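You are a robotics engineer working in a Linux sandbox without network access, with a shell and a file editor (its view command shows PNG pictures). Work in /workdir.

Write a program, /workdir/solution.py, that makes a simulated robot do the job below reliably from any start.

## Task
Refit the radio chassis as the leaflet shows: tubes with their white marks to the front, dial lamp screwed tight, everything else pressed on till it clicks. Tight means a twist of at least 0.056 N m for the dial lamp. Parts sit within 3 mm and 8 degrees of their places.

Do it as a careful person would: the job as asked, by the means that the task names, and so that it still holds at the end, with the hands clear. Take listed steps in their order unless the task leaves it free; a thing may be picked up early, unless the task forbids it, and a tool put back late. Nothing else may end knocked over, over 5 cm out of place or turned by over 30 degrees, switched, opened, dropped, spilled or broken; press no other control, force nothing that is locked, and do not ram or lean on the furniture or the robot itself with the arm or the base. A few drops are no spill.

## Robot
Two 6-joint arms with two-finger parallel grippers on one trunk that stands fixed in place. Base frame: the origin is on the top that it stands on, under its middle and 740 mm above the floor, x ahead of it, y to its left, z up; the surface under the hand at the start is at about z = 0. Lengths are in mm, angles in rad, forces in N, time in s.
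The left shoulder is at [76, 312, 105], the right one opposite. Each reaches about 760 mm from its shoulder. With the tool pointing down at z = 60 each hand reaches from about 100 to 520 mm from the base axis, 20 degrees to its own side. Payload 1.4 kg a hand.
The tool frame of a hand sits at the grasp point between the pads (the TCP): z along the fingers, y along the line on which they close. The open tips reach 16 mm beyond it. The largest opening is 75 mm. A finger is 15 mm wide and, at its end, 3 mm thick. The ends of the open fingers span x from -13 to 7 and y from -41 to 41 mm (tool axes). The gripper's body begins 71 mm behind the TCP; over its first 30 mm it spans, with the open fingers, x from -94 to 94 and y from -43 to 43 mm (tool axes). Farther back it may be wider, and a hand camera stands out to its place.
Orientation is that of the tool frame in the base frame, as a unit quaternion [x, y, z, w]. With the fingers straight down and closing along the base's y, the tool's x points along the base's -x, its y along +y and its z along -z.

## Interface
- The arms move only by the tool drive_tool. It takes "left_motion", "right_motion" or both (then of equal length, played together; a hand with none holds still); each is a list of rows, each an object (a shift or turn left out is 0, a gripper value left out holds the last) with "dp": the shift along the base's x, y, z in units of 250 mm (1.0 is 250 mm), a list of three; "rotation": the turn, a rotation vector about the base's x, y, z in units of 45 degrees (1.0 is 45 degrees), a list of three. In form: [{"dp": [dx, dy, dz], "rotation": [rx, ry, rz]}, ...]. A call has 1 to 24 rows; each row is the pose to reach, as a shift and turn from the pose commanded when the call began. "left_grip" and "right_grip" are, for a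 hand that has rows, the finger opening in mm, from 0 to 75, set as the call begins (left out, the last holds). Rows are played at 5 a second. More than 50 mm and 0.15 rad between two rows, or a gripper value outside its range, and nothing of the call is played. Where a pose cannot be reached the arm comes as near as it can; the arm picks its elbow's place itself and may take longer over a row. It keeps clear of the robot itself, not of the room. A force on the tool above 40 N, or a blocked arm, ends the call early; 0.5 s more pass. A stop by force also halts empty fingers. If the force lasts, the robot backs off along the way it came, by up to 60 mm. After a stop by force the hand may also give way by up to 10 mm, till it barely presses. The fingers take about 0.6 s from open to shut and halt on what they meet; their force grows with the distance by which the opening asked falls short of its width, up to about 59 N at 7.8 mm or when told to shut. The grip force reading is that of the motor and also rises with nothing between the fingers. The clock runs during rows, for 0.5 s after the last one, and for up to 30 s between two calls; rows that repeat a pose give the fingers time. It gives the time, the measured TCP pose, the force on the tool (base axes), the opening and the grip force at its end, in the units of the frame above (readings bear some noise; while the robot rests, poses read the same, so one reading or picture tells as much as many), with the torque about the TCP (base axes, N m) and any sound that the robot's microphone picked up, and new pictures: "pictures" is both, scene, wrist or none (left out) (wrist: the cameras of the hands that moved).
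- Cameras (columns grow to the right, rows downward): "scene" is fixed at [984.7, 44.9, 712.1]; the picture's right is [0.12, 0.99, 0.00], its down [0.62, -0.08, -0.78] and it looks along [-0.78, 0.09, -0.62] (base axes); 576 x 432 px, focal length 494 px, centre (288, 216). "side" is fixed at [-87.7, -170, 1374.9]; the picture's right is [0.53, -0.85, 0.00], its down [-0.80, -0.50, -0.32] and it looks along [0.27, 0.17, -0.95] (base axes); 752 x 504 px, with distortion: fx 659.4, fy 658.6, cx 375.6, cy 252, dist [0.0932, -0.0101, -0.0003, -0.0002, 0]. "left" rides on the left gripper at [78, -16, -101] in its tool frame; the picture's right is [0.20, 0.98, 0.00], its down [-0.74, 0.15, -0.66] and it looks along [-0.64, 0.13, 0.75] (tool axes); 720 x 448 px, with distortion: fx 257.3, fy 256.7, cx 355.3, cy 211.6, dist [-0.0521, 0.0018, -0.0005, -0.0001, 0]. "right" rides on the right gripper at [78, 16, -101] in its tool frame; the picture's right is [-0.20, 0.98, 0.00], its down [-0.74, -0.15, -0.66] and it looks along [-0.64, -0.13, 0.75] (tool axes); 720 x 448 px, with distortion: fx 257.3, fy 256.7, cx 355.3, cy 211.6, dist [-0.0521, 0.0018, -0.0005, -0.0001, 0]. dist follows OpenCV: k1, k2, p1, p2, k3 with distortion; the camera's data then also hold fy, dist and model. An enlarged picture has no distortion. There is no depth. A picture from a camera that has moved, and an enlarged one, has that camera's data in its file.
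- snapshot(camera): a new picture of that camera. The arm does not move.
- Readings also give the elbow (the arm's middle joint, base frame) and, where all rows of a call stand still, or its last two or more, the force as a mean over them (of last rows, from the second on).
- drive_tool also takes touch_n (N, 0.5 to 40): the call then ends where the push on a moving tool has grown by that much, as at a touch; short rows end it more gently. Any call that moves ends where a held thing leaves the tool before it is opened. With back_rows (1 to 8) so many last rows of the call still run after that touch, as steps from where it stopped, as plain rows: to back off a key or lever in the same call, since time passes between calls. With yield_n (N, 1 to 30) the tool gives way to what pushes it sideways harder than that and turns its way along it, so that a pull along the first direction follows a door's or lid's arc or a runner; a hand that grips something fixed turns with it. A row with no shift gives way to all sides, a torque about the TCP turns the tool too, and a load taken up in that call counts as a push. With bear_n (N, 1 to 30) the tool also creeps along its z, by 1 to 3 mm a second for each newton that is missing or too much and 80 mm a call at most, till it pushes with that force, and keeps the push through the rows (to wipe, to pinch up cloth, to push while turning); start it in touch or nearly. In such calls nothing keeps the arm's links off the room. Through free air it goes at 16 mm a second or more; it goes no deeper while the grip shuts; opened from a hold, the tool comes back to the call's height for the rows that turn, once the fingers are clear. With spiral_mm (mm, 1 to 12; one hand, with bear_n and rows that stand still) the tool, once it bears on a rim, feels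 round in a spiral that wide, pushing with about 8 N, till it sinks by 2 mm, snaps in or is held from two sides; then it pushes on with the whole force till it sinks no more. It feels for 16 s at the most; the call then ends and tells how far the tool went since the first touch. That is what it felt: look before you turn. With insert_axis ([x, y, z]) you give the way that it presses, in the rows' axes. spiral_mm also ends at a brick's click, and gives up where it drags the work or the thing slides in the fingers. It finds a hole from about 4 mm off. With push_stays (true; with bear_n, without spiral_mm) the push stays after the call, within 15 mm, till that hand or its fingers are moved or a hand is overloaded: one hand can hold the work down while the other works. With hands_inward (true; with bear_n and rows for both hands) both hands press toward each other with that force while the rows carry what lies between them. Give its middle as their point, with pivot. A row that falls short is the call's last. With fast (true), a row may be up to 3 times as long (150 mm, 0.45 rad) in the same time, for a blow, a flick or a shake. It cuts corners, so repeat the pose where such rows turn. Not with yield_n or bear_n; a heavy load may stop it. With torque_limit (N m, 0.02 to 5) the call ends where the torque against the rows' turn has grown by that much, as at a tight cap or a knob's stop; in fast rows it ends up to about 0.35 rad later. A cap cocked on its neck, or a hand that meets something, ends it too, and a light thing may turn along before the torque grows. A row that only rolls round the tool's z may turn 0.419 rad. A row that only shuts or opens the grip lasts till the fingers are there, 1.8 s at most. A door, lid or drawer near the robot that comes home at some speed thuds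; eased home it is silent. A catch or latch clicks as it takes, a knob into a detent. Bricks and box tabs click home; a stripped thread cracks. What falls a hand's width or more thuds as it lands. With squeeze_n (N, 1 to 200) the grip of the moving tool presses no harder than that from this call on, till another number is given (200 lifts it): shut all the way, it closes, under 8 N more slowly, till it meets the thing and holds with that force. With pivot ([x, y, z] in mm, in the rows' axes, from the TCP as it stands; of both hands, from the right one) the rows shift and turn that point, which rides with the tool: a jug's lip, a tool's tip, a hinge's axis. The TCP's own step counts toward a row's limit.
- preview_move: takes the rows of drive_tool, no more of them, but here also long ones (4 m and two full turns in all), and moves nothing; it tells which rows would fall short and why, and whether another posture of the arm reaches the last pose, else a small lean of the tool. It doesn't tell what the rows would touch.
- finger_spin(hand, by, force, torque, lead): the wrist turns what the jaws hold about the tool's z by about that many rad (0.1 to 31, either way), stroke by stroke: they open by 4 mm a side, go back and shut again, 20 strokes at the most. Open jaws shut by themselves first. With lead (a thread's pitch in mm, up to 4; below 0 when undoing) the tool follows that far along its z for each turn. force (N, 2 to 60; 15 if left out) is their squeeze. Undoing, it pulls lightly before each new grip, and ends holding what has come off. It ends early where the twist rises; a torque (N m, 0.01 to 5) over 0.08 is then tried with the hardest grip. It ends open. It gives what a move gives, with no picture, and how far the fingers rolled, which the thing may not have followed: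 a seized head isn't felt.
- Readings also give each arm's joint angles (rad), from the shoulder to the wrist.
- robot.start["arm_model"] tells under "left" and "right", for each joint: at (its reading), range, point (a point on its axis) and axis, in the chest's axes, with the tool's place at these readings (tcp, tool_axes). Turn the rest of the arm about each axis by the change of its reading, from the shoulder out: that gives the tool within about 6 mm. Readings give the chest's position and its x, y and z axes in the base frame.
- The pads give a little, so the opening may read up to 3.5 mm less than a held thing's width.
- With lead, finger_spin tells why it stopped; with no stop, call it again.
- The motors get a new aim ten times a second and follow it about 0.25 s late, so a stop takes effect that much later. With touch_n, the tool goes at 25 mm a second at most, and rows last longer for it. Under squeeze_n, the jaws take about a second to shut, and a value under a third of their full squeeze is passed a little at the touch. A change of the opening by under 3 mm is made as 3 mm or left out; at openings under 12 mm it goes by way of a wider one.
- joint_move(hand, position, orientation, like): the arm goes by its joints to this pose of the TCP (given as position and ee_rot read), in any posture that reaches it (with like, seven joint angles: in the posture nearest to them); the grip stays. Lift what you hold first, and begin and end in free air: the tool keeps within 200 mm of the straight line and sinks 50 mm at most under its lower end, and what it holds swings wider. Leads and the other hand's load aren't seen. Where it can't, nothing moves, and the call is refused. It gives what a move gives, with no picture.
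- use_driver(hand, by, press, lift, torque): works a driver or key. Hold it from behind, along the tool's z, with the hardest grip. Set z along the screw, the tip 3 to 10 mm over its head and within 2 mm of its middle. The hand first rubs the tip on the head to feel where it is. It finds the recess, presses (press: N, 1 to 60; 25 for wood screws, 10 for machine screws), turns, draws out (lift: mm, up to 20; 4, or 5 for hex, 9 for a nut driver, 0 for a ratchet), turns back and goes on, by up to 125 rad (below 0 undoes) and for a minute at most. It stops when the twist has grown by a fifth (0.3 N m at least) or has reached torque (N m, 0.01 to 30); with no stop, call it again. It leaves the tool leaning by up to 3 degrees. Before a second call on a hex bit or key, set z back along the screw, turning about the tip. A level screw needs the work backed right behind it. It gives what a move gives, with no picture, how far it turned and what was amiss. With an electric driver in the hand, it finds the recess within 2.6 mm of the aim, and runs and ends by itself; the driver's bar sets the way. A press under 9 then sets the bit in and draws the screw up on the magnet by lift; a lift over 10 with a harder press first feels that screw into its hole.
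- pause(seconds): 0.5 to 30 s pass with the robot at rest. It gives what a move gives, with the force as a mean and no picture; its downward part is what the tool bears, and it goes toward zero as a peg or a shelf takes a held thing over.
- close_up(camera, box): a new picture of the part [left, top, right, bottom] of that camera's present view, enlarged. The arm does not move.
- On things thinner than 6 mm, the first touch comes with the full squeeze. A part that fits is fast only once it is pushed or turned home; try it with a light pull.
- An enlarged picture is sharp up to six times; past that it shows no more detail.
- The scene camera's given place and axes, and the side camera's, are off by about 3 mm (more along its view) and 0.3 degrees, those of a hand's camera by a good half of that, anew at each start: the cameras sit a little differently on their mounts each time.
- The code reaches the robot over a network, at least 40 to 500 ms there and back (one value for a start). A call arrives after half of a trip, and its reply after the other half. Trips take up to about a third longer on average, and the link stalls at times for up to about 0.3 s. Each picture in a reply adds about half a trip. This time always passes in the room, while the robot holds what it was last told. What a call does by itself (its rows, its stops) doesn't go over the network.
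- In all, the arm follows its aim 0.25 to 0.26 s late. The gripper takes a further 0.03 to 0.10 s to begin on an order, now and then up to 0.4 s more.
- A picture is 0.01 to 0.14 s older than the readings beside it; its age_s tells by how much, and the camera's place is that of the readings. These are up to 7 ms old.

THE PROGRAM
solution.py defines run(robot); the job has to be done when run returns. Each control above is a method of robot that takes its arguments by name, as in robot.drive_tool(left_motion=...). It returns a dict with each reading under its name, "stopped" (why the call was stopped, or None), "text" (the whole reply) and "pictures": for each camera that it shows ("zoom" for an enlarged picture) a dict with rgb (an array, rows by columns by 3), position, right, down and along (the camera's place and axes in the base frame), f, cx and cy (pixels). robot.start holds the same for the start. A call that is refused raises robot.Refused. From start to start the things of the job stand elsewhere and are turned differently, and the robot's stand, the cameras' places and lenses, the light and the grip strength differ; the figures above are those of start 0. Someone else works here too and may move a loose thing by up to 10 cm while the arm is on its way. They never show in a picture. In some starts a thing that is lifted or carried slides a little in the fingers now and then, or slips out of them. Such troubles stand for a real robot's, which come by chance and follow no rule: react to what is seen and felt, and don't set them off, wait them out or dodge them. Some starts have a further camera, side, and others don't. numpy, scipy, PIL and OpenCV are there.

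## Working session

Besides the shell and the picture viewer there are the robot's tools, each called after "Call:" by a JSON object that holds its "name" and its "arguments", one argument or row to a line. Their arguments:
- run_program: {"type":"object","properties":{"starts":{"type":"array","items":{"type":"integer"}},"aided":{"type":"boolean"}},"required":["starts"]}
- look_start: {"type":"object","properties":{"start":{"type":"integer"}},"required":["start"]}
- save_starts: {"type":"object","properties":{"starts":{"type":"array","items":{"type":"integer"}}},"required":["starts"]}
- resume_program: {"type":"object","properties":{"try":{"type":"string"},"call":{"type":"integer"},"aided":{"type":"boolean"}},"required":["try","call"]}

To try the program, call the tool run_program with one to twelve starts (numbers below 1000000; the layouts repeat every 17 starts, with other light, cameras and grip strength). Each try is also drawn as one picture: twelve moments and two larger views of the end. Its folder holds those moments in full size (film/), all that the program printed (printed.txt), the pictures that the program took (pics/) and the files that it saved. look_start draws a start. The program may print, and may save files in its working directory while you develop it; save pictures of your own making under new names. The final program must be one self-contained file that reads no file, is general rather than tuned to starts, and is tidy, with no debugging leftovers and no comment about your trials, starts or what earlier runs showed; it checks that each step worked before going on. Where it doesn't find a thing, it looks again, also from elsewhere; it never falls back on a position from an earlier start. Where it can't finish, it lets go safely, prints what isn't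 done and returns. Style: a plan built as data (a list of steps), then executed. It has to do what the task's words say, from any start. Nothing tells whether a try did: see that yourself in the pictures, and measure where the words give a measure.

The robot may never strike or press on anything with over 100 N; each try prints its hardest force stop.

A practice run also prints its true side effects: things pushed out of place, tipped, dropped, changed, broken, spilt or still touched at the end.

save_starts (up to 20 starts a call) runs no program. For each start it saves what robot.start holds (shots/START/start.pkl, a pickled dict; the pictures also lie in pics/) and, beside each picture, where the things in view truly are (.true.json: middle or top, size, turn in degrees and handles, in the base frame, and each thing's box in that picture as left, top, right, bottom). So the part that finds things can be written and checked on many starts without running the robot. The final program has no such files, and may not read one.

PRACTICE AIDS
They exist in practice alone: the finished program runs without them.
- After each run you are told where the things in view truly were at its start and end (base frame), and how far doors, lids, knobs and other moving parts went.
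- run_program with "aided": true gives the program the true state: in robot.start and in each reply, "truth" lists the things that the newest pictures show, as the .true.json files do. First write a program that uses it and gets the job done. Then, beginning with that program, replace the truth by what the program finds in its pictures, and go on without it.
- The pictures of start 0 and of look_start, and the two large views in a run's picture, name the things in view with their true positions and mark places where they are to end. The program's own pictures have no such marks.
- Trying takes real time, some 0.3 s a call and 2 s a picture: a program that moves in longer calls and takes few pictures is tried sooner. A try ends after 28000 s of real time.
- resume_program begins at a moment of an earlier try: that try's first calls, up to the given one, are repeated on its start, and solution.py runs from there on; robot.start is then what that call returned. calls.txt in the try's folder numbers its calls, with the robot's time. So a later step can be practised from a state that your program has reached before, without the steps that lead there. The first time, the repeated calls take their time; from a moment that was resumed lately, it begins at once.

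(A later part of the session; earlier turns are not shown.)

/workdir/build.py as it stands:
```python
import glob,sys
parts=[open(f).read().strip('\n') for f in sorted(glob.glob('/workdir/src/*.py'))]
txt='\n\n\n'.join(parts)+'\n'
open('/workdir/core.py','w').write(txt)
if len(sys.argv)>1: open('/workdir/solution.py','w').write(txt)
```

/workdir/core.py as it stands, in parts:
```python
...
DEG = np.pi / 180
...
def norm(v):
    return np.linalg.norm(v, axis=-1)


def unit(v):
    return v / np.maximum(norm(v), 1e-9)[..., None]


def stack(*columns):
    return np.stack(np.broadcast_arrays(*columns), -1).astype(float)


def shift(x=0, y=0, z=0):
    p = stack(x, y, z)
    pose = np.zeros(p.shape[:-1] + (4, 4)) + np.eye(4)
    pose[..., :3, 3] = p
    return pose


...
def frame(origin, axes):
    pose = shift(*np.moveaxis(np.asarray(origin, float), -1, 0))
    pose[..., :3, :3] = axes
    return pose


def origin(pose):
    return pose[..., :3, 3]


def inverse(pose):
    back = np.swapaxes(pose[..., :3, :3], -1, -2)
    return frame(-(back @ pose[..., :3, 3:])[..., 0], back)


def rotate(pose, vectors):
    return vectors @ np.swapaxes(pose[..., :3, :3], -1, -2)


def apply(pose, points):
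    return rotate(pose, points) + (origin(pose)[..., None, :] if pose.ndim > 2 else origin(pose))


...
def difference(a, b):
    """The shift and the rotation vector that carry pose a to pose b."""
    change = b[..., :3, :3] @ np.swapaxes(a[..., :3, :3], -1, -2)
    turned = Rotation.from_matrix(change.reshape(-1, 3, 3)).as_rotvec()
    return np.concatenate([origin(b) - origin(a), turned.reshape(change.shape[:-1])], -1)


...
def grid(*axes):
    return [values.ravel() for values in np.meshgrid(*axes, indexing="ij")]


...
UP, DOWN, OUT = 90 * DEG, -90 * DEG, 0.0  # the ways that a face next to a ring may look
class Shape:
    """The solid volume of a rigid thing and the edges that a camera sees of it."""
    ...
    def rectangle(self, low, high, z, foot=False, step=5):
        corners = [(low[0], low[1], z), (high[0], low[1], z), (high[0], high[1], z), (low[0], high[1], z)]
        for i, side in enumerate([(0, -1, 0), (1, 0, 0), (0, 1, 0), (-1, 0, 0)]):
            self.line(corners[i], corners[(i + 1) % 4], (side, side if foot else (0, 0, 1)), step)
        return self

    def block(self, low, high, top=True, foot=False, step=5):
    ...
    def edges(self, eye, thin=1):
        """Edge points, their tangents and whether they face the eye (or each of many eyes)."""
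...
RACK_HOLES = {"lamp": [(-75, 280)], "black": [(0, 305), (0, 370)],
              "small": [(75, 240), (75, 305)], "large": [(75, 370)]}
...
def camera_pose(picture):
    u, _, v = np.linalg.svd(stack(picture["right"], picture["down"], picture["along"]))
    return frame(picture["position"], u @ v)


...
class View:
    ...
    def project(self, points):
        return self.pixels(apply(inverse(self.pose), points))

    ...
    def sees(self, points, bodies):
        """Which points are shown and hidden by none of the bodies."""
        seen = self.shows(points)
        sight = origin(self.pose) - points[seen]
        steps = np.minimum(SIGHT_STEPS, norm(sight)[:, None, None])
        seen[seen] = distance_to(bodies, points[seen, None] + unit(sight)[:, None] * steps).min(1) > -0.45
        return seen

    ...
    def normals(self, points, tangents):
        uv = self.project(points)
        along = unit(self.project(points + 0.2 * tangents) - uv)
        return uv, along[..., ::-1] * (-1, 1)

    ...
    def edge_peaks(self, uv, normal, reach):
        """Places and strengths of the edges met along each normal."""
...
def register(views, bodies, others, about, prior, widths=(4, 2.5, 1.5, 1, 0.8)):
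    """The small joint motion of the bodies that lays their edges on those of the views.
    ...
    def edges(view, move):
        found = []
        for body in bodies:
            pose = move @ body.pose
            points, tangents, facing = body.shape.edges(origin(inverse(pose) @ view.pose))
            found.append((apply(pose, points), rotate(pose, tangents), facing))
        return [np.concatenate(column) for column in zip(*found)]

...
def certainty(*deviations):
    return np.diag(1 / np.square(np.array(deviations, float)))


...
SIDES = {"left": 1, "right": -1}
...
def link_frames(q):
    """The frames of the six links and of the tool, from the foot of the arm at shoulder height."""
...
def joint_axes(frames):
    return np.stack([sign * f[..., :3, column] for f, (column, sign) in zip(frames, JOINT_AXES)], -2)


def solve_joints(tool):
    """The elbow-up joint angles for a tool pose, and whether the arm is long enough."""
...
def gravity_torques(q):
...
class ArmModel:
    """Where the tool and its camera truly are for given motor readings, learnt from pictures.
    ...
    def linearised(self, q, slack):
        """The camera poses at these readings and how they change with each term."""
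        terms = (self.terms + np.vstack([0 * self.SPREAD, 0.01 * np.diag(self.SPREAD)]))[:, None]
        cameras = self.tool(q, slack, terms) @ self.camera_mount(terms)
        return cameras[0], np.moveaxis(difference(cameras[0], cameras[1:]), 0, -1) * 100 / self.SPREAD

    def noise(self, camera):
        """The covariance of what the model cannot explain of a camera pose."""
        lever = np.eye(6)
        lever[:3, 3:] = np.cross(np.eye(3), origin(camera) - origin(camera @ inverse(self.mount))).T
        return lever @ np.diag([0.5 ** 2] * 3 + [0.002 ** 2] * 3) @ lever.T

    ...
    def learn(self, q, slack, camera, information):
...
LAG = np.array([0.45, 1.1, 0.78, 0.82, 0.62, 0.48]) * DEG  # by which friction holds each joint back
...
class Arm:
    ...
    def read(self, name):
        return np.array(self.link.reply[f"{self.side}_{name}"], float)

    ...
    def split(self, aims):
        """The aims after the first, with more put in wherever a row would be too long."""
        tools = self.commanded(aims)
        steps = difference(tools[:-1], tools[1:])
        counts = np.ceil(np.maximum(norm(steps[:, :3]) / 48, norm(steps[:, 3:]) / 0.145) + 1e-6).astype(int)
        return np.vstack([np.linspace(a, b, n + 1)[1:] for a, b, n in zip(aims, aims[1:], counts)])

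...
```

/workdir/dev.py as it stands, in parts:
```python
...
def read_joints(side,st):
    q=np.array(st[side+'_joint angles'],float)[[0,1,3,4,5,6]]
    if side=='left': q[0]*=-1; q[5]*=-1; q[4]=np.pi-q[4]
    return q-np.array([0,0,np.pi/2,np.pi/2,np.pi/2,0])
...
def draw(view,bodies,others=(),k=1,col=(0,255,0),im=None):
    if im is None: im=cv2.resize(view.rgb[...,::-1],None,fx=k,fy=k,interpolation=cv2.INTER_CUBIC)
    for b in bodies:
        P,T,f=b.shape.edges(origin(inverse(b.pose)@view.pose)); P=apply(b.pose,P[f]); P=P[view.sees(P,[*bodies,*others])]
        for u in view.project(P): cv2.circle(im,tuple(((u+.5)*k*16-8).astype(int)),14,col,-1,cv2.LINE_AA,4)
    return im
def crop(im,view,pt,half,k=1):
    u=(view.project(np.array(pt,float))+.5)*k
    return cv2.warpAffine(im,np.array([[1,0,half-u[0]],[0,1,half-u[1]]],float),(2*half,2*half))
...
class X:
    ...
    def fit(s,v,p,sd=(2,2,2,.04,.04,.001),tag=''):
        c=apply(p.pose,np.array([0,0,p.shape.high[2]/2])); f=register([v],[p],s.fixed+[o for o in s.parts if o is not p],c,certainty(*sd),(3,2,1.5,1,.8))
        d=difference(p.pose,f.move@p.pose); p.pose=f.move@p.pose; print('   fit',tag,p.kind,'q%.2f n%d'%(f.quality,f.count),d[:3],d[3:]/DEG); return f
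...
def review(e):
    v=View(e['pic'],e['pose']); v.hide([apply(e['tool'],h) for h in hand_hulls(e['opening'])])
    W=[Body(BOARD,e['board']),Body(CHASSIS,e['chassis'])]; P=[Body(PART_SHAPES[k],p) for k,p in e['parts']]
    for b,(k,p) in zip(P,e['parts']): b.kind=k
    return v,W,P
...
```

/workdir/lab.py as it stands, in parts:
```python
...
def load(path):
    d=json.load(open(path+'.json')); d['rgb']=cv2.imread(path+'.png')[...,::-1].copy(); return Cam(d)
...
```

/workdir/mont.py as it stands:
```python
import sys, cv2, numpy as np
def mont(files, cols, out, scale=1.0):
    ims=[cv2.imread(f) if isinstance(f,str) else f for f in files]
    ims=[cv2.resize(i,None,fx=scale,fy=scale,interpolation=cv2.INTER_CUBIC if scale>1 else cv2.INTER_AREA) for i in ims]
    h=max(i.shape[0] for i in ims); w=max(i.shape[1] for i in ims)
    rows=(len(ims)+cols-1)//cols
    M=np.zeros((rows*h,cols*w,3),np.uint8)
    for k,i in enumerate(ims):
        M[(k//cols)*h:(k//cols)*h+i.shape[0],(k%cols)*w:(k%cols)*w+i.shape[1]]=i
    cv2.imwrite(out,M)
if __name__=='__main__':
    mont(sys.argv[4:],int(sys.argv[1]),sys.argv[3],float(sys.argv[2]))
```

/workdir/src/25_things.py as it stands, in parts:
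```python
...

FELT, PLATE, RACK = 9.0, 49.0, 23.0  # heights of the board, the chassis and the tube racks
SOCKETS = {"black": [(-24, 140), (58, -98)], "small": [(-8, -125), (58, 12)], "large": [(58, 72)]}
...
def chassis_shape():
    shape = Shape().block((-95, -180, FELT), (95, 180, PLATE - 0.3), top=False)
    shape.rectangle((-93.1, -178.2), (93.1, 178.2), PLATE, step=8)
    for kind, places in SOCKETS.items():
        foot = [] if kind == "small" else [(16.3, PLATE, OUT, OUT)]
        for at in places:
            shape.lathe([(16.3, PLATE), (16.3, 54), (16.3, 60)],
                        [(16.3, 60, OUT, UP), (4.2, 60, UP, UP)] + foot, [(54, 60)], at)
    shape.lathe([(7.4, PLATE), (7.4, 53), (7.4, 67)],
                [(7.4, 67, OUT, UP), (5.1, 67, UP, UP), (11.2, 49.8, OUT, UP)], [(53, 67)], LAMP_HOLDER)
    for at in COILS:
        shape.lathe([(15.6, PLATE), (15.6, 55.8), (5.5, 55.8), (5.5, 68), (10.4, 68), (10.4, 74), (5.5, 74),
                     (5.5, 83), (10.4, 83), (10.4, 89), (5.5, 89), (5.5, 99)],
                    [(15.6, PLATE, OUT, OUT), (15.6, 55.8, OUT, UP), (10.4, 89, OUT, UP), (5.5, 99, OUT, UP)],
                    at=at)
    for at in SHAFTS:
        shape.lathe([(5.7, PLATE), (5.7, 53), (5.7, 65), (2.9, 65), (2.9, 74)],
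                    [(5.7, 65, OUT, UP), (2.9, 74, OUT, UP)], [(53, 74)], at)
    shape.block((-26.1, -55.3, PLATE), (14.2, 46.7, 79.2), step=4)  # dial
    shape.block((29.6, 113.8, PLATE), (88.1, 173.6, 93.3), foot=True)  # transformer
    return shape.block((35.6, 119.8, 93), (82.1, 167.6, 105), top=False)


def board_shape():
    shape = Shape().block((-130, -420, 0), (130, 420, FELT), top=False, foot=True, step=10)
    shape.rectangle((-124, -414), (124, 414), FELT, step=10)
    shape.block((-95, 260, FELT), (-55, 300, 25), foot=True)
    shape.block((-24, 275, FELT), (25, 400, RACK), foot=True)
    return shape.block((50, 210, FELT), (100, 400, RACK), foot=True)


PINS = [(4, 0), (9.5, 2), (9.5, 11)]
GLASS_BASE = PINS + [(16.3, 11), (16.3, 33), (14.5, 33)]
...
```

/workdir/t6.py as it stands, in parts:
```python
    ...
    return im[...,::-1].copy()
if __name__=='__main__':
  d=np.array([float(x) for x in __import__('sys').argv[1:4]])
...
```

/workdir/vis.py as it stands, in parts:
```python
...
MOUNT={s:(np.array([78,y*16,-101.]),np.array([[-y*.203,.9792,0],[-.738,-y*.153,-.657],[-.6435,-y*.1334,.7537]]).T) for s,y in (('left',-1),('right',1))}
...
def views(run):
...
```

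```bash
cd /workdir; cat > t9.py <<'E'
# collect registered wrist views (chassis only) of the calibration runs
from dev import *
import vis
out=[]
for run,b in (('runs/007_start13',(340,30)),('runs/007_start16',None)):
    F=pickle.load(open(run+'/fit.pkl','rb')); V=vis.views(run); s=run.split('start')[1]
    T=json.load(open(f'shots/{s}/pics/000_side.true.json'))['things']+json.load(open(f'shots/{s}/pics/000_scene.true.json'))['things']
    bd=[t for t in T if 'board' in t['name']][0]; print(bd['centre'],bd['yaw']); B=shift(*bd['centre'][:2])
    for o,c in zip(F,V):
        side=c.name; q=read_joints(side,c.e['state']); foot=shift(60,300*SIDES[side],105); aim,_=solve_joints(inverse(foot)@frame(*c.e['cmd'][side]))
        pose=frame(o['p'],o['R']); tool=pose@inverse(frame(*vis.MOUNT[side]))
        parts=[(k,B@shift(*at,12)) for k in ('black','small','large') for at in RACK_HOLES[k]]+[('lamp',B@shift(-75,280,12.5))]
        out.append(dict(run=run,side=side,pic=c.d,pose=pose,tool=tool,opening=75,parts=parts,q=q,aim=aim,board=B,chassis=B@shift(12),read=camera_pose(c.d),truth=T))
pickle.dump(out,open('cal.pkl','wb'))
E
python3 t9.py
cat > refine.py <<'E'
"Per-edge offsets of a shape, from registered views."
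import core
from dev import *
def groups(shape):
    C=shape.creases; g=[0]
    for i in range(1,len(C)):
        straight=np.allclose(C[i,1],C[i-1,1]); d=C[i,0]-C[i-1,0]
        same=abs(d[2])<1e-6 and norm(d)<14 and (norm(np.cross(d,C[i,1]))<1e-6 if straight else abs(d@(C[i,1]-C[i-1,1]))<1e-6 and C[i,1]@C[i-1,1]>.75)
        g.append(g[-1]+(not same))
    w=np.arange(len(shape.walls))//1+g[-1]+1
    return np.r_[g,w,w]
def offsets(items,reach=3.,show=True):
    "items: (view, body, others)"
    shape=items[0][1].shape; g=groups(shape); R=[]; nc=len(shape.creases)
    for v,b,others in items:
        P,T,f=shape.edges(origin(inverse(b.pose)@v.pose)); N=np.zeros_like(P); N[:nc]=np.cross(T[:nc],[0,0,1]); W=np.vstack([shape.walls]*2)
        N[nc:,:2]=unit(P[nc:,:2]-W[:,:2]); Pw=apply(b.pose,P); f[f]=v.sees(Pw[f],[b,*others])
        if f.sum()<3: continue
        uv,n=v.normals(Pw[f],rotate(b.pose,T[f])); J=stack(*[((v.project(Pw[f]+.01*d)-uv)*n).sum(1)*100 for d in (rotate(b.pose,N[f]),b.pose[:3,2])])
        J[np.flatnonzero(f)>=nc,1]=0
        R.append((g[f],J,*v.edge_peaks(uv,n,10)))
    G,J,D,S=(np.concatenate(c) for c in zip(*R)); res={}
    for k in np.unique(G):
        m=G==k; j,d,s=J[m],D[m],S[m]; i=np.flatnonzero(g==k)
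        a,b=grid(np.arange(-reach,reach+.01,.1),np.arange(-reach,reach+.01,.2) if i[0]<nc else [0.]); ab=np.c_[a,b]
        sel=np.random.default_rng(0).permutation(len(j))[:300]; j,d,s=j[sel],d[sel],s[sel]; o=np.argsort(-s,1)[:,:4]; d=np.take_along_axis(d,o,1); s=np.take_along_axis(s,o,1)
        sc=(s*np.exp(-.5*((d-(ab@j.T)[...,None])/.5)**2)).max(-1).mean(-1); z=sc[norm(ab).argmin()]; best=(sc-.002*norm(ab)**2).argmax()
        if i[0]<nc:
            P=shape.creases[i,0]; c=P.mean(0); straight=np.allclose(shape.creases[i[0],1],shape.creases[i[-1],1])
            name='line mid %s out %s'%(c,np.cross(shape.creases[i[0],1],[0,0,1])[:2]) if straight else 'ring %s r %.1f'%(c,norm(P[0]-c))
        else: w=shape.walls[i[0]-nc]; name='wall z %.1f r %.1f'%(w[3],w[2])
        res[name]=(ab[best],z,sc[best],m.sum())
        if show: print('  ',name,'->',ab[best],'score %.2f->%.2f n%d'%(z,sc[best],m.sum()))
    return res
if __name__=='__main__':
    E=[review(e) for e in pickle.load(open('cal.pkl','rb'))]
    offsets([(v,W[0],W[1:]+P) for v,W,P in E],4)
E
python3 refine.py
```

```text
[340.0, 30.0, 13.0] -90.0
[357.0, 42.0, 13.0] -90.0
   line mid [-130.    0.    0.] out [-1.  0.] -> [-1.  4.] score 0.17->0.57 n1361
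   line mid [  -0. -414.    9.] out [ 0. -1.] -> [3.5 1.2] score 0.17->0.50 n1249
   line mid [124.   0.   9.] out [1. 0.] -> [4.  0.2] score 0.18->0.42 n2132
   line mid [  0. 414.   9.] out [0. 1.] -> [2.2 1. ] score 0.22->0.48 n510
   line mid [-124.   -0.    9.] out [-1.  0.] -> [-0.3 -0.8] score 0.52->0.63 n3950
   line mid [-75. 260.  25.] out [ 0. -1.] -> [1.1 0. ] score 0.55->0.77 n337
   line mid [-55. 280.  25.] out [1. 0.] -> [ 0.2 -0.2] score 0.76->0.78 n375
   line mid [-75. 300.  25.] out [0. 1.] -> [ 0.5 -0.8] score 0.53->0.65 n163
   line mid [-95. 280.  25.] out [-1.  0.] -> [-0.5 -0.8] score 0.63->0.77 n302
   line mid [-75. 260.   9.] out [ 0. -1.] -> [-0.3 -0.2] score 0.68->0.68 n278
   line mid [-55. 280.   9.] out [1. 0.] -> [-0.4 -1.4] score 0.36->0.37 n50
   line mid [-95. 280.   9.] out [-1.  0.] -> [-1.  -1.2] score 0.22->0.29 n149
   line mid [  0.5 275.   23. ] out [ 0. -1.] -> [ 0.3 -0.8] score 0.41->0.67 n575
   line mid [ 25.  337.5  23. ] out [1. 0.] -> [ 0.  -0.4] score 0.64->0.66 n1006
   line mid [  0.5 400.   23. ] out [0. 1.] -> [ 1.2 -1. ] score 0.44->0.54 n162
   line mid [-24.  337.5  23. ] out [-1.  0.] -> [ 0.5 -1.2] score 0.43->0.82 n1249
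   line mid [  0.5 275.    9. ] out [ 0. -1.] -> [0.3 0. ] score 0.67->0.69 n443
   line mid [-24.  337.5   9. ] out [-1.  0.] -> [-0.1 -1.4] score 0.25->0.34 n983
   line mid [ 75. 210.  23.] out [ 0. -1.] -> [ 0.8 -0.2] score 0.32->0.67 n342
   line mid [100. 305.  23.] out [1. 0.] -> [ 0.6 -1.4] score 0.28->0.41 n471
   line mid [ 75. 400.  23.] out [0. 1.] -> [ 0.9 -0.8] score 0.39->0.44 n215
   line mid [ 50. 305.  23.] out [-1.  0.] -> [-0.3 -1.2] score 0.56->0.76 n2260
   line mid [ 75. 210.   9.] out [ 0. -1.] -> [-0.2 -1.6] score 0.38->0.47 n233
   line mid [ 50. 305.   9.] out [-1.  0.] -> [0.4 0.2] score 0.47->0.48 n1938
```

```bash
cd /workdir; cat > t10.py <<'E'
from refine import *
E=[review(e) for e in pickle.load(open('cal.pkl','rb'))]; ims=[]
for pt in ((-130,-60,9),(130,-100,9),(-130,300,9),(130,220,9),(-130,-420,9),(0,420,9),(-75,280,25),(50,215,23)):
    c=[(norm(origin(v.pose)-apply(W[0].pose,np.array(pt,float))),i) for i,(v,W,P) in enumerate(E) if v.sees(apply(W[0].pose,np.array([pt],float)+[0,0,1]),W+P)[0] and (abs(v.project(apply(W[0].pose,np.array(pt,float)))-[360,224])<[280,170]).all()]
    if not c: continue
    v,W,P=E[min(c)[1]]; im=draw(v,W[:1],W[1:]+P,k=4); ims.append(crop(im,v,apply(W[0].pose,np.array(pt,float)),220,4)); print(pt,apply(inverse(W[0].pose),origin(v.pose)))
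mont(ims,4,'v/a.png')
E
python3 t10.py
```

```text
(-130, -60, 9) [-197.3     0.42  232.35]
(130, -100, 9) [ -1.18  52.92 226.33]
(-130, 300, 9) [-215.86   99.23  237.06]
(130, 220, 9) [-139.38  240.76  196.53]
(-130, -420, 9) [-217.61   -4.09  228.09]
(0, 420, 9) [-198.29  105.07  239.39]
(50, 215, 23) [-135.35  166.97  220.45]
```

View /workdir/v/a.png

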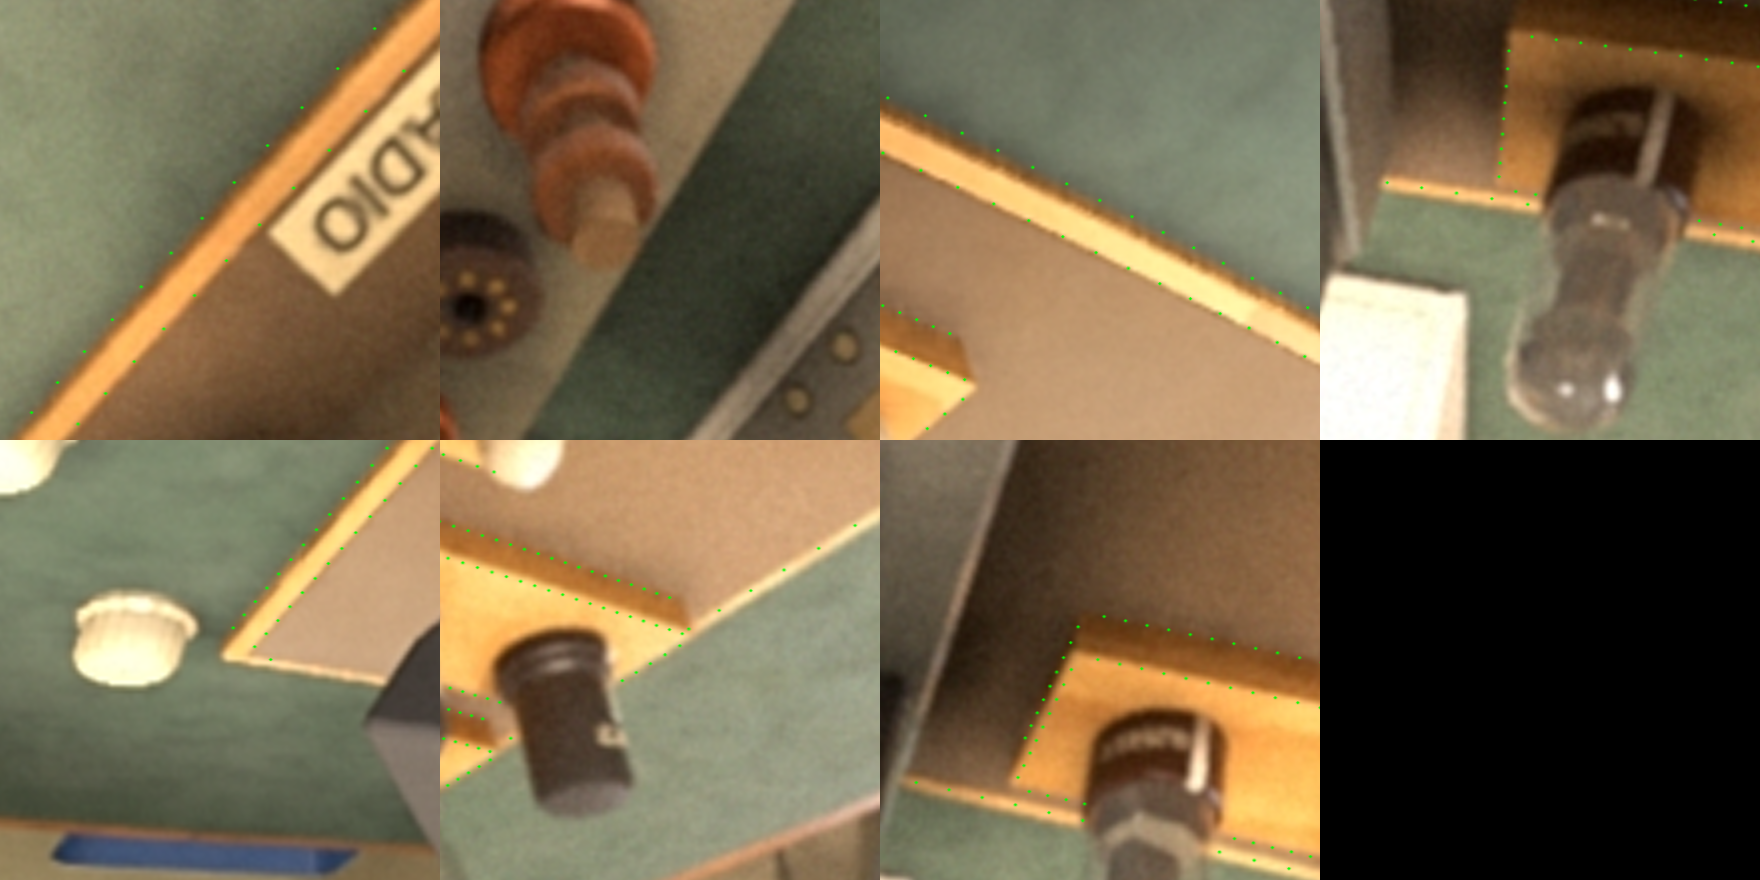

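```bash
cd /workdir; python3 - <<'E'
import re
s=open('src/25_things.py').read()
a=s.index('def board_shape'); b=s.index('PINS =')
s=s[:a]+'''def board_shape():
    shape = Shape().block((-130, -420, 0), (130, 420, FELT), top=False)
    shape.rectangle((-130, -420), (130, 420), 8, step=10).rectangle((-124, -414), (124, 414), 8.6, step=10)
    shape.block((-95, 260, 8.5), (-55, 300, 24.5), foot=True)
    shape.block((-25, 275, 8.5), (25, 400, RACK), foot=True)
    return shape.block((50, 210, 8.5), (100, 400, RACK), foot=True)


'''+s[b:]
s=s.replace('9.0, 49.0, 23.0','9.0, 49.0, 22.0')
open('src/25_things.py','w').write(s)
E
python3 build.py; cat > t11.py <<'E'
from refine import *
import sys
D=pickle.load(open('cal.pkl','rb')); E=[review(e) for e in D]
for e,(v,W,P) in zip(D,E):
    f=register([v],W,P,origin(v.pose),certainty(3,3,3,.02,.02,.02),(1.5,1,.8,.6)); v.pose=inverse(f.move)@v.pose; e['pose2']=v.pose; e['H']=f.information; e['quality']=f.quality
pickle.dump(D,open('cal.pkl','wb')); print(np.mean([e['quality'] for e in D]))
if 'b' in sys.argv[1]: offsets([(v,W[0],W[1:]+P) for v,W,P in E],2)
if 'c' in sys.argv[1]: offsets([(v,W[1],W[:1]+P) for v,W,P in E],1.5)
E
python3 t11.py bc | cut -c1-110
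```

```text
0.6820204502469399
   line mid [   0. -420.    8.] out [ 0. -1.] -> [-1.3  1.4] score 0.51->0.62 n383
   line mid [130.  -0.   8.] out [1. 0.] -> [-0.1 -0.2] score 0.54->0.57 n1671
   line mid [  0. 420.   8.] out [0. 1.] -> [-0.3 -0. ] score 0.73->0.76 n199
   line mid [-130.    0.    8.] out [-1.  0.] -> [-0.1 -0. ] score 0.79->0.80 n3859
   line mid [  -0.  -414.     8.6] out [ 0. -1.] -> [2. 2.] score 0.22->0.43 n1247
   line mid [124.    0.    8.6] out [1. 0.] -> [-0.3 -0.6] score 0.32->0.38 n2127
   line mid [  0.  414.    8.6] out [0. 1.] -> [2.  1.8] score 0.19->0.52 n507
   line mid [-124.    -0.     8.6] out [-1.  0.] -> [ 0.  -0.2] score 0.69->0.69 n3958
   line mid [-75.  260.   24.5] out [ 0. -1.] -> [ 0.3 -0. ] score 0.82->0.86 n337
   line mid [-55.  280.   24.5] out [1. 0.] -> [-0.2  0.6] score 0.80->0.81 n376
   line mid [-75.  300.   24.5] out [0. 1.] -> [ 0.4 -0.2] score 0.67->0.68 n162
   line mid [-95.  280.   24.5] out [-1.  0.] -> [ 0. -0.] score 0.81->0.81 n303
   line mid [-75.  260.    8.5] out [ 0. -1.] -> [-0.2  0.4] score 0.60->0.75 n276
   line mid [-55.  280.    8.5] out [1. 0.] -> [-0.8 -0.8] score 0.36->0.44 n48
   line mid [-95.  280.    8.5] out [-1.  0.] -> [-1.  -1.4] score 0.27->0.35 n148
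   line mid [  0. 275.  22.] out [ 0. -1.] -> [ 0.1 -0. ] score 0.79->0.79 n568
   line mid [ 25.  337.5  22. ] out [1. 0.] -> [-0.5  1. ] score 0.62->0.66 n1002
   line mid [ -0. 400.  22.] out [0. 1.] -> [0.5 0.4] score 0.46->0.64 n164
   line mid [-25.  337.5  22. ] out [-1.  0.] -> [-0.1 -0.2] score 0.85->0.85 n1246
   line mid [  0.  275.    8.5] out [ 0. -1.] -> [-0.2  0.2] score 0.71->0.80 n444
   line mid [-25.  337.5   8.5] out [-1.  0.] -> [-0.8 -1. ] score 0.34->0.36 n976
   line mid [ 75. 210.  22.] out [ 0. -1.] -> [0.4 0.4] score 0.73->0.80 n339
   line mid [100. 305.  22.] out [1. 0.] -> [ 0.7 -0.2] score 0.41->0.46 n468
   line mid [ 75. 400.  22.] out [0. 1.] -> [0.4 0.4] score 0.43->0.53 n213
   line mid [ 50. 305.  22.] out [-1.  0.] -> [ 0.1 -0. ] score 0.80->0.80 n2251
   line mid [ 75.  210.    8.5] out [ 0. -1.] -> [-0.3 -0.6] score 0.53->0.55 n233
   line mid [ 50.  305.    8.5] out [-1.  0.] -> [-0.1 -0. ] score 0.51->0.51 n1931
   line mid [   0.  -178.2   49. ] out [ 0. -1.] -> [ 0.1 -0.1] score 0.56->0.58 n1877
   line mid [93.1  0.  49. ] out [1. 0.] -> [ 0.7 -0.7] score 0.59->0.63 n3797
   line mid [ -0.  178.2  49. ] out [0. 1.] -> [ 0.2 -0.1] score 0.61->0.62 n1280
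   line mid [-93.1  -0.   49. ] out [-1.  0.] -> [0.2 0.1] score 0.60->0.66 n3200
   ring [-24. 140.  60.] r 16.3 -> [-0.3  0.3] score 0.53->0.54 n3035
   ring [-24. 140.  60.] r 4.2 -> [0.3 0.7] score 0.54->0.65 n898
   ring [-24. 140.  49.] r 16.3 -> [-0.1 -0.1] score 0.85->0.87 n1299
   ring [ 58. -98.  60.] r 16.3 -> [ 0.  -0.1] score 0.49->0.51 n3929
   ring [ 58. -98.  60.] r 4.2 -> [0.3 0.7] score 0.52->0.67 n1186
   ring [ 58. -98.  49.] r 16.3 -> [-0.2 -0.3] score 0.80->0.82 n1721
   ring [  -8. -125.   60.] r 16.3 -> [0.  0.1] score 0.55->0.55 n3567
   ring [  -8. -125.   60.] r 4.2 -> [0.3 0.9] score 0.45->0.53 n1040
   ring [58. 12. 60.] r 16.3 -> [ 0.  -0.1] score 0.54->0.55 n4283
   ring [58. 12. 60.] r 4.2 -> [0.  0.5] score 0.63->0.70 n1302
   ring [58. 72. 60.] r 16.3 -> [-0.2 -0.1] score 0.51->0.54 n4017
   ring [58. 72. 60.] r 4.2 -> [0.2 0.5] score 0.60->0.66 n1204
   ring [58. 72. 49.] r 16.3 -> [-0.2 -0.3] score 0.76->0.79 n1612
   ring [-12.  85.  67.] r 7.4 -> [-0.8 -1.3] score 0.21->0.38 n1641
   ring [-12.  85.  67.] r 5.1 -> [-0.4  0.1] score 0.66->0.77 n1199
   ring [-12.   85.   49.8] r 11.2 -> [ 0.  -0.7] score 0.40->0.53 n1493
   ring [ 58. -44.  49.] r 15.6 -> [ 0.  -0.1] score 0.76->0.77 n1591
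   ring [ 58.  -44.   55.8] r 15.6 -> [ 0.1 -0.1] score 0.46->0.48 n3368
   ring [ 58. -44.  89.] r 10.4 -> [-0.3 -0.1] score 0.48->0.51 n2245
   ring [ 58. -44.  99.] r 5.5 -> [-0.2 -0.1] score 0.46->0.49 n1463
   ring [  58. -152.   49.] r 15.6 -> [0.  0.1] score 0.85->0.85 n1517
   ring [  58.  -152.    55.8] r 15.6 -> [ 0.1 -0.1] score 0.48->0.49 n2758
   ring [  58. -152.   89.] r 10.4 -> [-0.1  0.1] score 0.44->0.45 n1808
   ring [  58. -152.   99.] r 5.5 -> [-0.2  0.1] score 0.47->0.48 n1176
   ring [-70.  65.  65.] r 5.7 -> [-0.1 -0.3] score 0.35->0.39 n951
   ring [-70.  65.  74.] r 2.9 -> [ 0.1 -0.3] score 0.31->0.32 n944
   ring [-70.  -5.  65.] r 5.7 -> [-0.1 -0.1] score 0.40->0.43 n1014
   ring [-70.  -5.  74.] r 2.9 -> [ 0.1 -0.1] score 0.39->0.39 n1040
   ring [-70. -75.  65.] r 5.7 -> [-0.1 -0.1] score 0.44->0.47 n1032
   ring [-70. -75.  74.] r 2.9 -> [0.  0.3] score 0.34->0.34 n1054
   line mid [ -5.95 -55.3   79.2 ] out [ 0. -1.] -> [ 0.1 -0.1] score 0.72->0.73 n1137
   line mid [14.2 -4.3 79.2] out [1. 0.] -> [0.3 0.1] score 0.62->0.71 n3137
   line mid [-5.95 46.7  79.2 ] out [0. 1.] -> [-1.4  0.1] score 0.32->0.69 n1142
   line mid [-26.1  -4.3  79.2] out [-1.  0.] -> [ 0.1 -0.3] score 0.55->0.70 n3044
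   line mid [ 58.85 113.8   93.3 ] out [ 0. -1.] -> [-1.3 -1.5] score 0.22->0.43 n1137
   line mid [ 88.1 143.7  93.3] out [1. 0.] -> [ 1.5 -1.1] score 0.30->0.34 n276
   line mid [ 58.85 173.6   93.3 ] out [0. 1.] -> [0.1 0.7] score 0.34->0.40 n420
   line mid [ 29.6 143.7  93.3] out [-1.  0.] -> [ 1.5 -1.5] score 0.26->0.43 n1091
   line mid [ 58.85 113.8   49.  ] out [ 0. -1.] -> [-1.5  0.5] score 0.23->0.72 n864
   line mid [ 58.85 173.6   49.  ] out [0. 1.] -> [0.9 0.5] score 0.12->0.33 n140
   line mid [ 29.6 143.7  49. ] out [-1.  0.] -> [0.6 0.3] score 0.73->0.87 n1079
   wall z 55.5 r 16.3 -> [0.1 0. ] score 0.71->0.72 n175
   wall z 58.5 r 16.3 -> [0.4 0. ] score 0.43->0.56 n176
   wall z 55.5 r 16.3 -> [0.1 0. ] score 0.63->0.64 n232
   wall z 58.5 r 16.3 -> [0.2 0. ] score 0.57->0.61 n233
   wall z 55.5 r 16.3 -> [0.3 0. ] score 0.41->0.46 n209
   wall z 58.5 r 16.3 -> [0.3 0. ] score 0.48->0.54 n210
   wall z 55.5 r 16.3 -> [0.4 0. ] score 0.48->0.60 n245
   wall z 58.5 r 16.3 -> [0.3 0. ] score 0.56->0.61 n251
   wall z 55.5 r 16.3 -> [0.1 0. ] score 0.67->0.68 n227
   wall z 58.5 r 16.3 -> [0.1 0. ] score 0.62->0.65 n234
   wall z 54.4 r 7.4 -> [-0.4  0. ] score 0.40->0.48 n186
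   wall z 57.2 r 7.4 -> [-0.4  0. ] score 0.50->0.61 n192
   wall z 60.0 r 7.4 -> [-0.2  0. ] score 0.63->0.68 n197
   wall z 62.8 r 7.4 -> [0.2 0. ] score 0.52->0.55 n207
   wall z 65.6 r 7.4 -> [0.1 0. ] score 0.27->0.27 n216
   wall z 54.5 r 5.7 -> [-0.2  0. ] score 0.65->0.71 n183
   wall z 57.5 r 5.7 -> [-0.2  0. ] score 0.70->0.75 n184
   wall z 60.5 r 5.7 -> [-0.1  0. ] score 0.77->0.77 n185
   wall z 63.5 r 5.7 -> [0. 0.] score 0.59->0.59 n186
   wall z 66.5 r 2.9 -> [-0.1  0. ] score 0.57->0.60 n188
   wall z 69.5 r 2.9 -> [-0.1  0. ] score 0.54->0.56 n188
   wall z 72.5 r 2.9 -> [0.1 0. ] score 0.54->0.56 n188
   wall z 54.5 r 5.7 -> [-0.1  0. ] score 0.69->0.71 n196
   wall z 57.5 r 5.7 -> [-0.1  0. ] score 0.72->0.75 n197
   wall z 60.5 r 5.7 -> [0. 0.] score 0.76->0.76 n197
   wall z 63.5 r 5.7 -> [0.1 0. ] score 0.63->0.63 n199
   wall z 66.5 r 2.9 -> [-0.1  0. ] score 0.47->0.48 n201
   wall z 69.5 r 2.9 -> [0. 0.] score 0.49->0.49 n204
   wall z 72.5 r 2.9 -> [0.1 0. ] score 0.51->0.53 n206
   wall z 54.5 r 5.7 -> [-0.1  0. ] score 0.63->0.65 n196
   wall z 57.5 r 5.7 -> [-0.1  0. ] score 0.68->0.69 n199
   wall z 60.5 r 5.7 -> [0. 0.] score 0.74->0.74 n202
   wall z 63.5 r 5.7 -> [0. 0.] score 0.69->0.69 n202
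   wall z 66.5 r 2.9 -> [0. 0.] score 0.36->0.36 n205
   wall z 69.5 r 2.9 -> [0. 0.] score 0.43->0.43 n206
   wall z 72.5 r 2.9 -> [0.1 0. ] score 0.45->0.47 n211
```

```bash
cd /workdir; python3 - <<'E'
s=open('src/25_things.py').read()
s=s.replace('rectangle((-124, -414), (124, 414), 8.6','rectangle((-124, -416), (124, 416), 8.6')
s=s.replace('(4.2, 60, UP, UP)','(4.4, 60.5, UP, UP)')
s=s.replace('''[(7.4, PLATE), (7.4, 53), (7.4, 67)],
                [(7.4, 67, OUT, UP), (5.1, 67, UP, UP), (11.2, 49.8, OUT, UP)]''','''[(7.2, PLATE), (7.2, 53), (7.2, 67)],
                [(4.7, 67, UP, UP), (11.2, PLATE, OUT, UP)]''')
s=s.replace('(-26.1, -55.3, PLATE), (14.2, 46.7, 79.2)','(-26.2, -55.4, PLATE), (14.4, 45.3, 79.1)')
s=s.replace('shape.block((29.6, 113.8, PLATE), (88.1, 173.6, 93.3), foot=True)','shape.block((29, 115.2, PLATE), (87.5, 173.8, 94), top=False, foot=True)')
s=s.replace('(35.6, 119.8, 93), (82.1, 167.6, 105)','(35, 121, 93), (82, 168, 105)').replace('(-93.1, -178.2), (93.1, 178.2)','(-93.2, -178.3), (93.2, 178.3)')
s=s.replace('(-95, 260, 8.5), (-55, 300, 24.5)','(-95, 260, 8.6), (-55, 300, 24.7)').replace('275, 8.5','275, 8.6').replace('210, 8.5','210, 8.6')
open('src/25_things.py','w').write(s)
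E
python3 build.py; python3 t11.py b | grep -E '41[0-9]|420|^0'| cut -c1-110
cat > t12.py <<'E'
from refine import *
D=pickle.load(open('cal.pkl','rb'))
for r in ('010_start13','011_start13'): D+=[e for e in pickle.load(open('runs/%s/log.pkl'%r,'rb'))['views'] if e['n']<20]
E=[review(e) for e in D]
for v,W,P in E:
    f=register([v],W,P,origin(v.pose),certainty(3,3,3,.02,.02,.02),(1.5,1,.8,.6)); v.pose=inverse(f.move)@v.pose
for k in ('black','small','large','lamp'):
    it=[(v,p,W+[o for o in P if o is not p]) for v,W,P in E for p in P if p.kind==k and norm(origin(p.pose)-origin(v.pose))<330]
    print(k); R=offsets(it,2.5,False)
    for n,r in R.items():
        if n[0]=='r': print('  ',n,r[0],'%.2f %.2f'%r[1:3])
    print('  ',' '.join('%s:%s%+.1f(%.1f)'%(n.split()[2],n.split()[4],r[0][0],r[2]) for n,r in R.items() if n[0]=='w'))
E
python3 t12.py
```

```text
0.702782898066765
   line mid [   0. -420.    8.] out [ 0. -1.] -> [-0.2  0.6] score 0.57->0.66 n382
   line mid [  0. 420.   8.] out [0. 1.] -> [-0.2 -0.2] score 0.71->0.79 n200
   line mid [  -0.  -416.     8.6] out [ 0. -1.] -> [2.  1.2] score 0.17->0.51 n1240
   line mid [  0.  416.    8.6] out [0. 1.] -> [2.  0.6] score 0.19->0.56 n522
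black
   ring [-0.  0. 11.] r 16.0 [-0.3  0.5] 0.39 0.71
   ring [-0.  0. 18.] r 16.0 [0.1 0.1] 0.45 0.46
   ring [-0.  0. 60.] r 13.0 [-2.5  2.5] 0.15 0.40
   ring [-0.  0. 64.] r 10.5 [ 0.3 -0.9] 0.24 0.48
   12.8:16.0-0.3(0.6) 16.2:16.0-0.1(0.6) 25.5:13.0+2.4(0.4) 28.5:13.0-1.3(0.4) 31.5:13.0-0.9(0.6) 34.5:13.0-0.8(0.6) 37.5:13.0-0.8(0.5) 40.5:13.0-0.8(0.5) 43.5:13.0-0.8(0.6) 46.5:13.0-0.8(0.6) 49.5:13.0-0.6(0.6) 52.5:13.0-0.6(0.6) 55.5:13.0-0.6(0.5) 58.5:13.0-0.5(0.5) 61.0:12.4-0.3(0.5) 63.0:11.1-0.3(0.5)
small
   ring [-0.  0. 11.] r 16.3 [-0.4  0.5] 0.31 0.67
   ring [-0.  0. 33.] r 16.3 [-2.4 -0.9] 0.23 0.33
   12.6:16.3-0.9(0.6) 15.7:16.3-1.0(0.6) 18.9:16.3-1.0(0.5) 22.0:16.3-0.9(0.6) 25.1:16.3-0.6(0.6) 28.3:16.3-0.4(0.6) 31.4:16.3-0.2(0.6) 34.5:14.5+1.6(0.5) 37.5:14.5+1.7(0.2) 40.5:14.5-0.5(0.2) 43.5:14.5+0.1(0.2) 46.5:14.5+0.1(0.2) 49.5:14.5+0.0(0.2) 52.5:14.5+0.0(0.2) 55.5:14.5+0.1(0.2) 58.5:14.5+0.1(0.1) 61.5:14.5-2.5(0.1) 64.5:14.5-1.3(0.2) 67.5:14.5-1.2(0.2) 70.3:14.2+0.1(0.3) 73.1:13.7+0.1(0.4) 75.6:12.6+0.9(0.3) 77.8:11.1+0.9(0.3) 79.8:9.1+1.3(0.2) 81.2:6.7+1.5(0.1)
large
   ring [-0.  0. 11.] r 16.3 [-0.3  0.7] 0.33 0.67
   ring [-0.  0. 33.] r 16.3 [-1.9 -1.7] 0.17 0.32
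   12.6:16.3-0.9(0.5) 15.7:16.3-1.3(0.5) 18.9:16.3-1.3(0.5) 22.0:16.3-0.6(0.5) 25.1:16.3-0.3(0.6) 28.3:16.3+0.0(0.4) 31.4:16.3+0.1(0.4) 34.2:14.6-0.1(0.5) 36.8:14.9+0.2(0.3) 39.5:15.4+0.2(0.5) 42.5:16.1+0.4(0.2) 45.5:16.9+0.4(0.2) 48.5:17.6+0.7(0.3) 51.5:18.4+0.9(0.3) 54.5:19.1+1.2(0.5) 57.5:19.9+1.0(0.3) 60.5:20.6+0.2(0.2) 63.3:21.2+1.1(0.3) 66.0:21.5+1.3(0.3) 68.7:21.8+1.1(0.3) 71.8:21.8+1.5(0.2) 75.2:21.2+1.2(0.3) 78.5:20.3+1.2(0.2) 81.5:18.9+1.2(0.3) 84.5:17.4+1.0(0.2) 87.5:16.0+1.5(0.1) 90.5:15.2-0.6(0.1) 93.5:14.9+0.4(0.2) 96.5:14.6-0.4(0.3) 99.5:14.1-1.2(0.3) 102.5:13.2+1.0(0.3) 105.1:11.6+1.4(0.3) 107.4:9.2+0.8(0.4)
lamp
   ring [-0. -0. 11.] r 6.2 [0.3 1.5] 0.21 0.62
   11.8:6.5-0.1(0.5) 13.5:7.1+0.0(0.5) 15.2:7.6-0.1(0.4) 17.0:8.0+2.5(0.2) 19.0:8.2+0.1(0.2) 21.0:8.4-0.1(0.3) 23.0:8.4-0.1(0.5) 25.0:8.3+0.2(0.6) 27.0:8.2+0.2(0.6) 29.0:7.8+0.5(0.7) 31.0:7.3+0.5(0.7) 33.0:6.8+0.4(0.6) 34.8:6.2+0.3(0.6) 36.2:5.5+0.3(0.6) 37.8:4.8+0.1(0.7) 39.1:3.8-0.1(0.9) 40.4:2.6-0.1(0.9)
```

```bash
cd /workdir; cat > t13.py <<'E'
from dev import *
import core
D=pickle.load(open('cal.pkl','rb')); sets={}
for e in D: sets.setdefault((e['run'],e['side']),[]).append(e)
for r in ('010_start13','011_start13','011_start30'):
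    L=pickle.load(open('runs/%s/log.pkl'%r,'rb')); V=L['views']
    for e in V:
        v,W,P=review(e); f=register([v],W,P,origin(v.pose),certainty(3,3,3,.02,.02,.02),(2.5,1.5,1,.8,.6)); e['pose2']=inverse(f.move)@v.pose; e['H']=f.information
    if r[2]=='0': V=[e for e in V if e['n']<27]
    sets[r,'left']=V
STIFF=np.array([80,80,80,10,10,10.])
def design(e,side,form,M):
    q,aim=e['q'],e['aim']; g=gravity_torques(q); load=g+STIFF*(q-aim); fr=link_frames(q); cam=M.foot@fr[6]@M.mount; c=origin(cam)
    ax=joint_axes(fr); P=np.array([origin(f) for f in fr[:6]])+origin(M.foot); J=np.vstack([np.cross(ax,c-P).T,ax.T])
    cams,sl=M.linearised(q[None],np.zeros((1,6))); A=[sl[0][:,:6]*.03,sl[0][:,18:]*M.SPREAD[18:]]
    F=dict(g=J*g*[.001,.002,.002,.006,.012,.012],load=J*load*[.002,.002,.002,.006,.012,.012],slack=J*np.tanh((q-aim)/(.3*LAG))*.003,sign=J*np.sign(q-aim)*.003,
       bl=J*np.tanh(load/(.3*LAG*STIFF))*.003,bl2=J*np.tanh(load/(LAG*STIFF))*.003,bl3=J*np.tanh(load/.1)*.003,dl=J*(q-aim)*STIFF*[.002,.002,.002,.006,.012,.012],scale=J*q*.01,sin=np.c_[J*np.sin(q),J*np.cos(q)]*.01)
    return np.hstack(A+[F[k] for k in form]),difference(cams[0],e['pose2']),cam
import vis
for form in (['g','slack'],['g','sign'],['load'],['load','slack'],['load','bl'],['load','bl2'],['load','bl3'],['g','dl','slack'],['load','bl','slack'],['load','bl','scale'],['load','bl','sin']):
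    row=[];X=[]
    for (run,side),V in sets.items():
        M=ArmModel(side,frame(*vis.MOUNT[side])); M.USUAL=M.USUAL*0; M.terms=M.terms*0; M.SPREAD=M.SPREAD.copy(); M.SPREAD[6:18]=1e-9
        for e in V: M.learn(e['q'],np.zeros(6),e['pose2'],e['H'])
        A,Y,C=(np.array(c) for c in zip(*[design(e,side,form,M) for e in V])); x0=np.zeros(A.shape[2]); x0[:6]=M.terms[:6]/.03; x0[6:18]=M.terms[18:]/M.SPREAD[18:]; Y=Y+A@x0
        Wt=np.array([np.linalg.inv(np.linalg.inv(e['H']+1e-4*np.eye(6))+M.noise(c)) for e,c in zip(V,C)]); AW=np.swapaxes(A,1,2)@Wt; N=AW@A; b=(AW@Y[...,None])[...,0]; res=[]
        for i in range(len(V)):
            x=np.linalg.solve(N.sum(0)-N[i]+np.eye(len(x0)),b.sum(0)-b[i]); r=Y[i]-A[i]@x; d=origin(C[i]@inverse(M.mount)@shift(z=40))-origin(C[i]); res.append(np.r_[r[:3]+np.cross(r[3:],d),r[3:]])
        res=np.array(res); row.append('%.2f %.2f'%(np.sqrt((res[:,:3]**2).sum(1).mean()),np.sqrt((res[:,3:]**2).sum(1).mean())/DEG)); X.append(x[18:])
    print(' | '.join(row),form)
    if form in(['load','bl'],['load','slack']): print(np.array(X)*np.r_[2,2,2,6,12,12,[3]*6])
E
python3 t13.py
```

```text
0.93 0.21 | 0.74 0.16 | 0.71 0.16 | 0.62 0.14 | 0.95 0.16 | 1.56 0.26 | 1.11 0.25 ['g', 'slack']
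0.99 0.22 | 0.71 0.16 | 0.70 0.16 | 0.71 0.15 | 0.99 0.19 | 1.61 0.27 | 1.09 0.24 ['g', 'sign']
0.93 0.22 | 0.87 0.18 | 0.79 0.17 | 0.83 0.16 | 1.03 0.19 | 1.03 0.20 | 1.31 0.36 ['load']
0.93 0.21 | 0.75 0.17 | 0.72 0.16 | 0.60 0.14 | 0.92 0.16 | 0.97 0.17 | 1.25 0.28 ['load', 'slack']
[[ 0.46  0.66  0.76  5.63 12.32  8.63  1.97  0.06 -0.44  0.71  0.95  1.51]
 [-0.92  0.4  -0.38  5.28 13.51  0.59  3.18 -0.03  0.61  0.14  0.6   2.92]
 [-0.05  0.65  0.95  5.21 12.51  3.03  2.89  0.21 -0.74 -0.26  1.05  0.93]
 [-1.64  0.64  0.55  5.44 12.1   5.18  4.23  0.28 -0.19 -0.26 -0.12  0.71]
 [ 0.22  0.    0.82  7.44  6.28  2.26  2.96  0.16 -1.15  1.19  0.87  1.44]
 [ 0.09  1.22  1.2   4.5   7.73  8.66  2.57 -0.41 -1.58  1.58  0.45  0.36]
 [ 0.43  0.83 -0.52  5.25  1.95  1.85  2.34 -0.13  0.11 -0.54  0.71  1.22]]
0.91 0.21 | 0.75 0.16 | 0.72 0.16 | 0.59 0.14 | 0.72 0.16 | 0.80 0.16 | 1.22 0.28 ['load', 'bl']
[[ 0.53  0.66  0.4   7.18 11.71  8.36  1.94 -0.11 -0.16  1.03  1.12  1.53]
 [-0.83  0.41  0.02  5.34 10.82  0.89  3.28 -0.54 -0.49  0.15  1.54  2.91]
 [ 0.04  0.69  0.45  5.16 11.54  2.9   2.81 -0.   -0.02 -0.27  1.25  0.96]
 [-1.61  0.69  0.3   4.51  9.91  5.77  4.18 -0.07  0.09  0.46  0.48  0.62]
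 [ 0.16  0.02 -0.01  5.43  7.14  1.28  2.74  0.14 -0.06  1.99  0.78  1.49]
 [-0.02  0.74  0.05  3.55  6.93  7.83  2.59  2.93  2.21  2.08  0.62  0.38]
 [ 0.44  0.79 -0.52  5.17  1.8   1.84  2.48  0.18 -0.14  0.07  0.67  1.19]]
0.91 0.20 | 0.81 0.17 | 0.76 0.16 | 0.69 0.15 | 0.77 0.17 | 0.83 0.17 | 1.11 0.30 ['load', 'bl2']
0.93 0.21 | 0.74 0.17 | 0.68 0.15 | 0.59 0.14 | 0.66 0.16 | 0.84 0.17 | 1.15 0.28 ['load', 'bl3']
0.95 0.21 | 0.72 0.16 | 0.72 0.16 | 0.59 0.14 | 0.94 0.16 | 0.99 0.18 | 1.13 0.27 ['g', 'dl', 'slack']
0.94 0.21 | 0.77 0.17 | 0.71 0.16 | 0.61 0.14 | 0.76 0.16 | 0.84 0.16 | 1.26 0.28 ['load', 'bl', 'slack']
0.95 0.22 | 0.76 0.17 | 0.73 0.16 | 0.59 0.14 | 0.76 0.17 | 0.82 0.17 | 1.08 0.29 ['load', 'bl', 'scale']
0.96 0.22 | 0.79 0.17 | 0.75 0.17 | 0.59 0.14 | 0.76 0.17 | 0.82 0.17 | 1.06 0.29 ['load', 'bl', 'sin']
```

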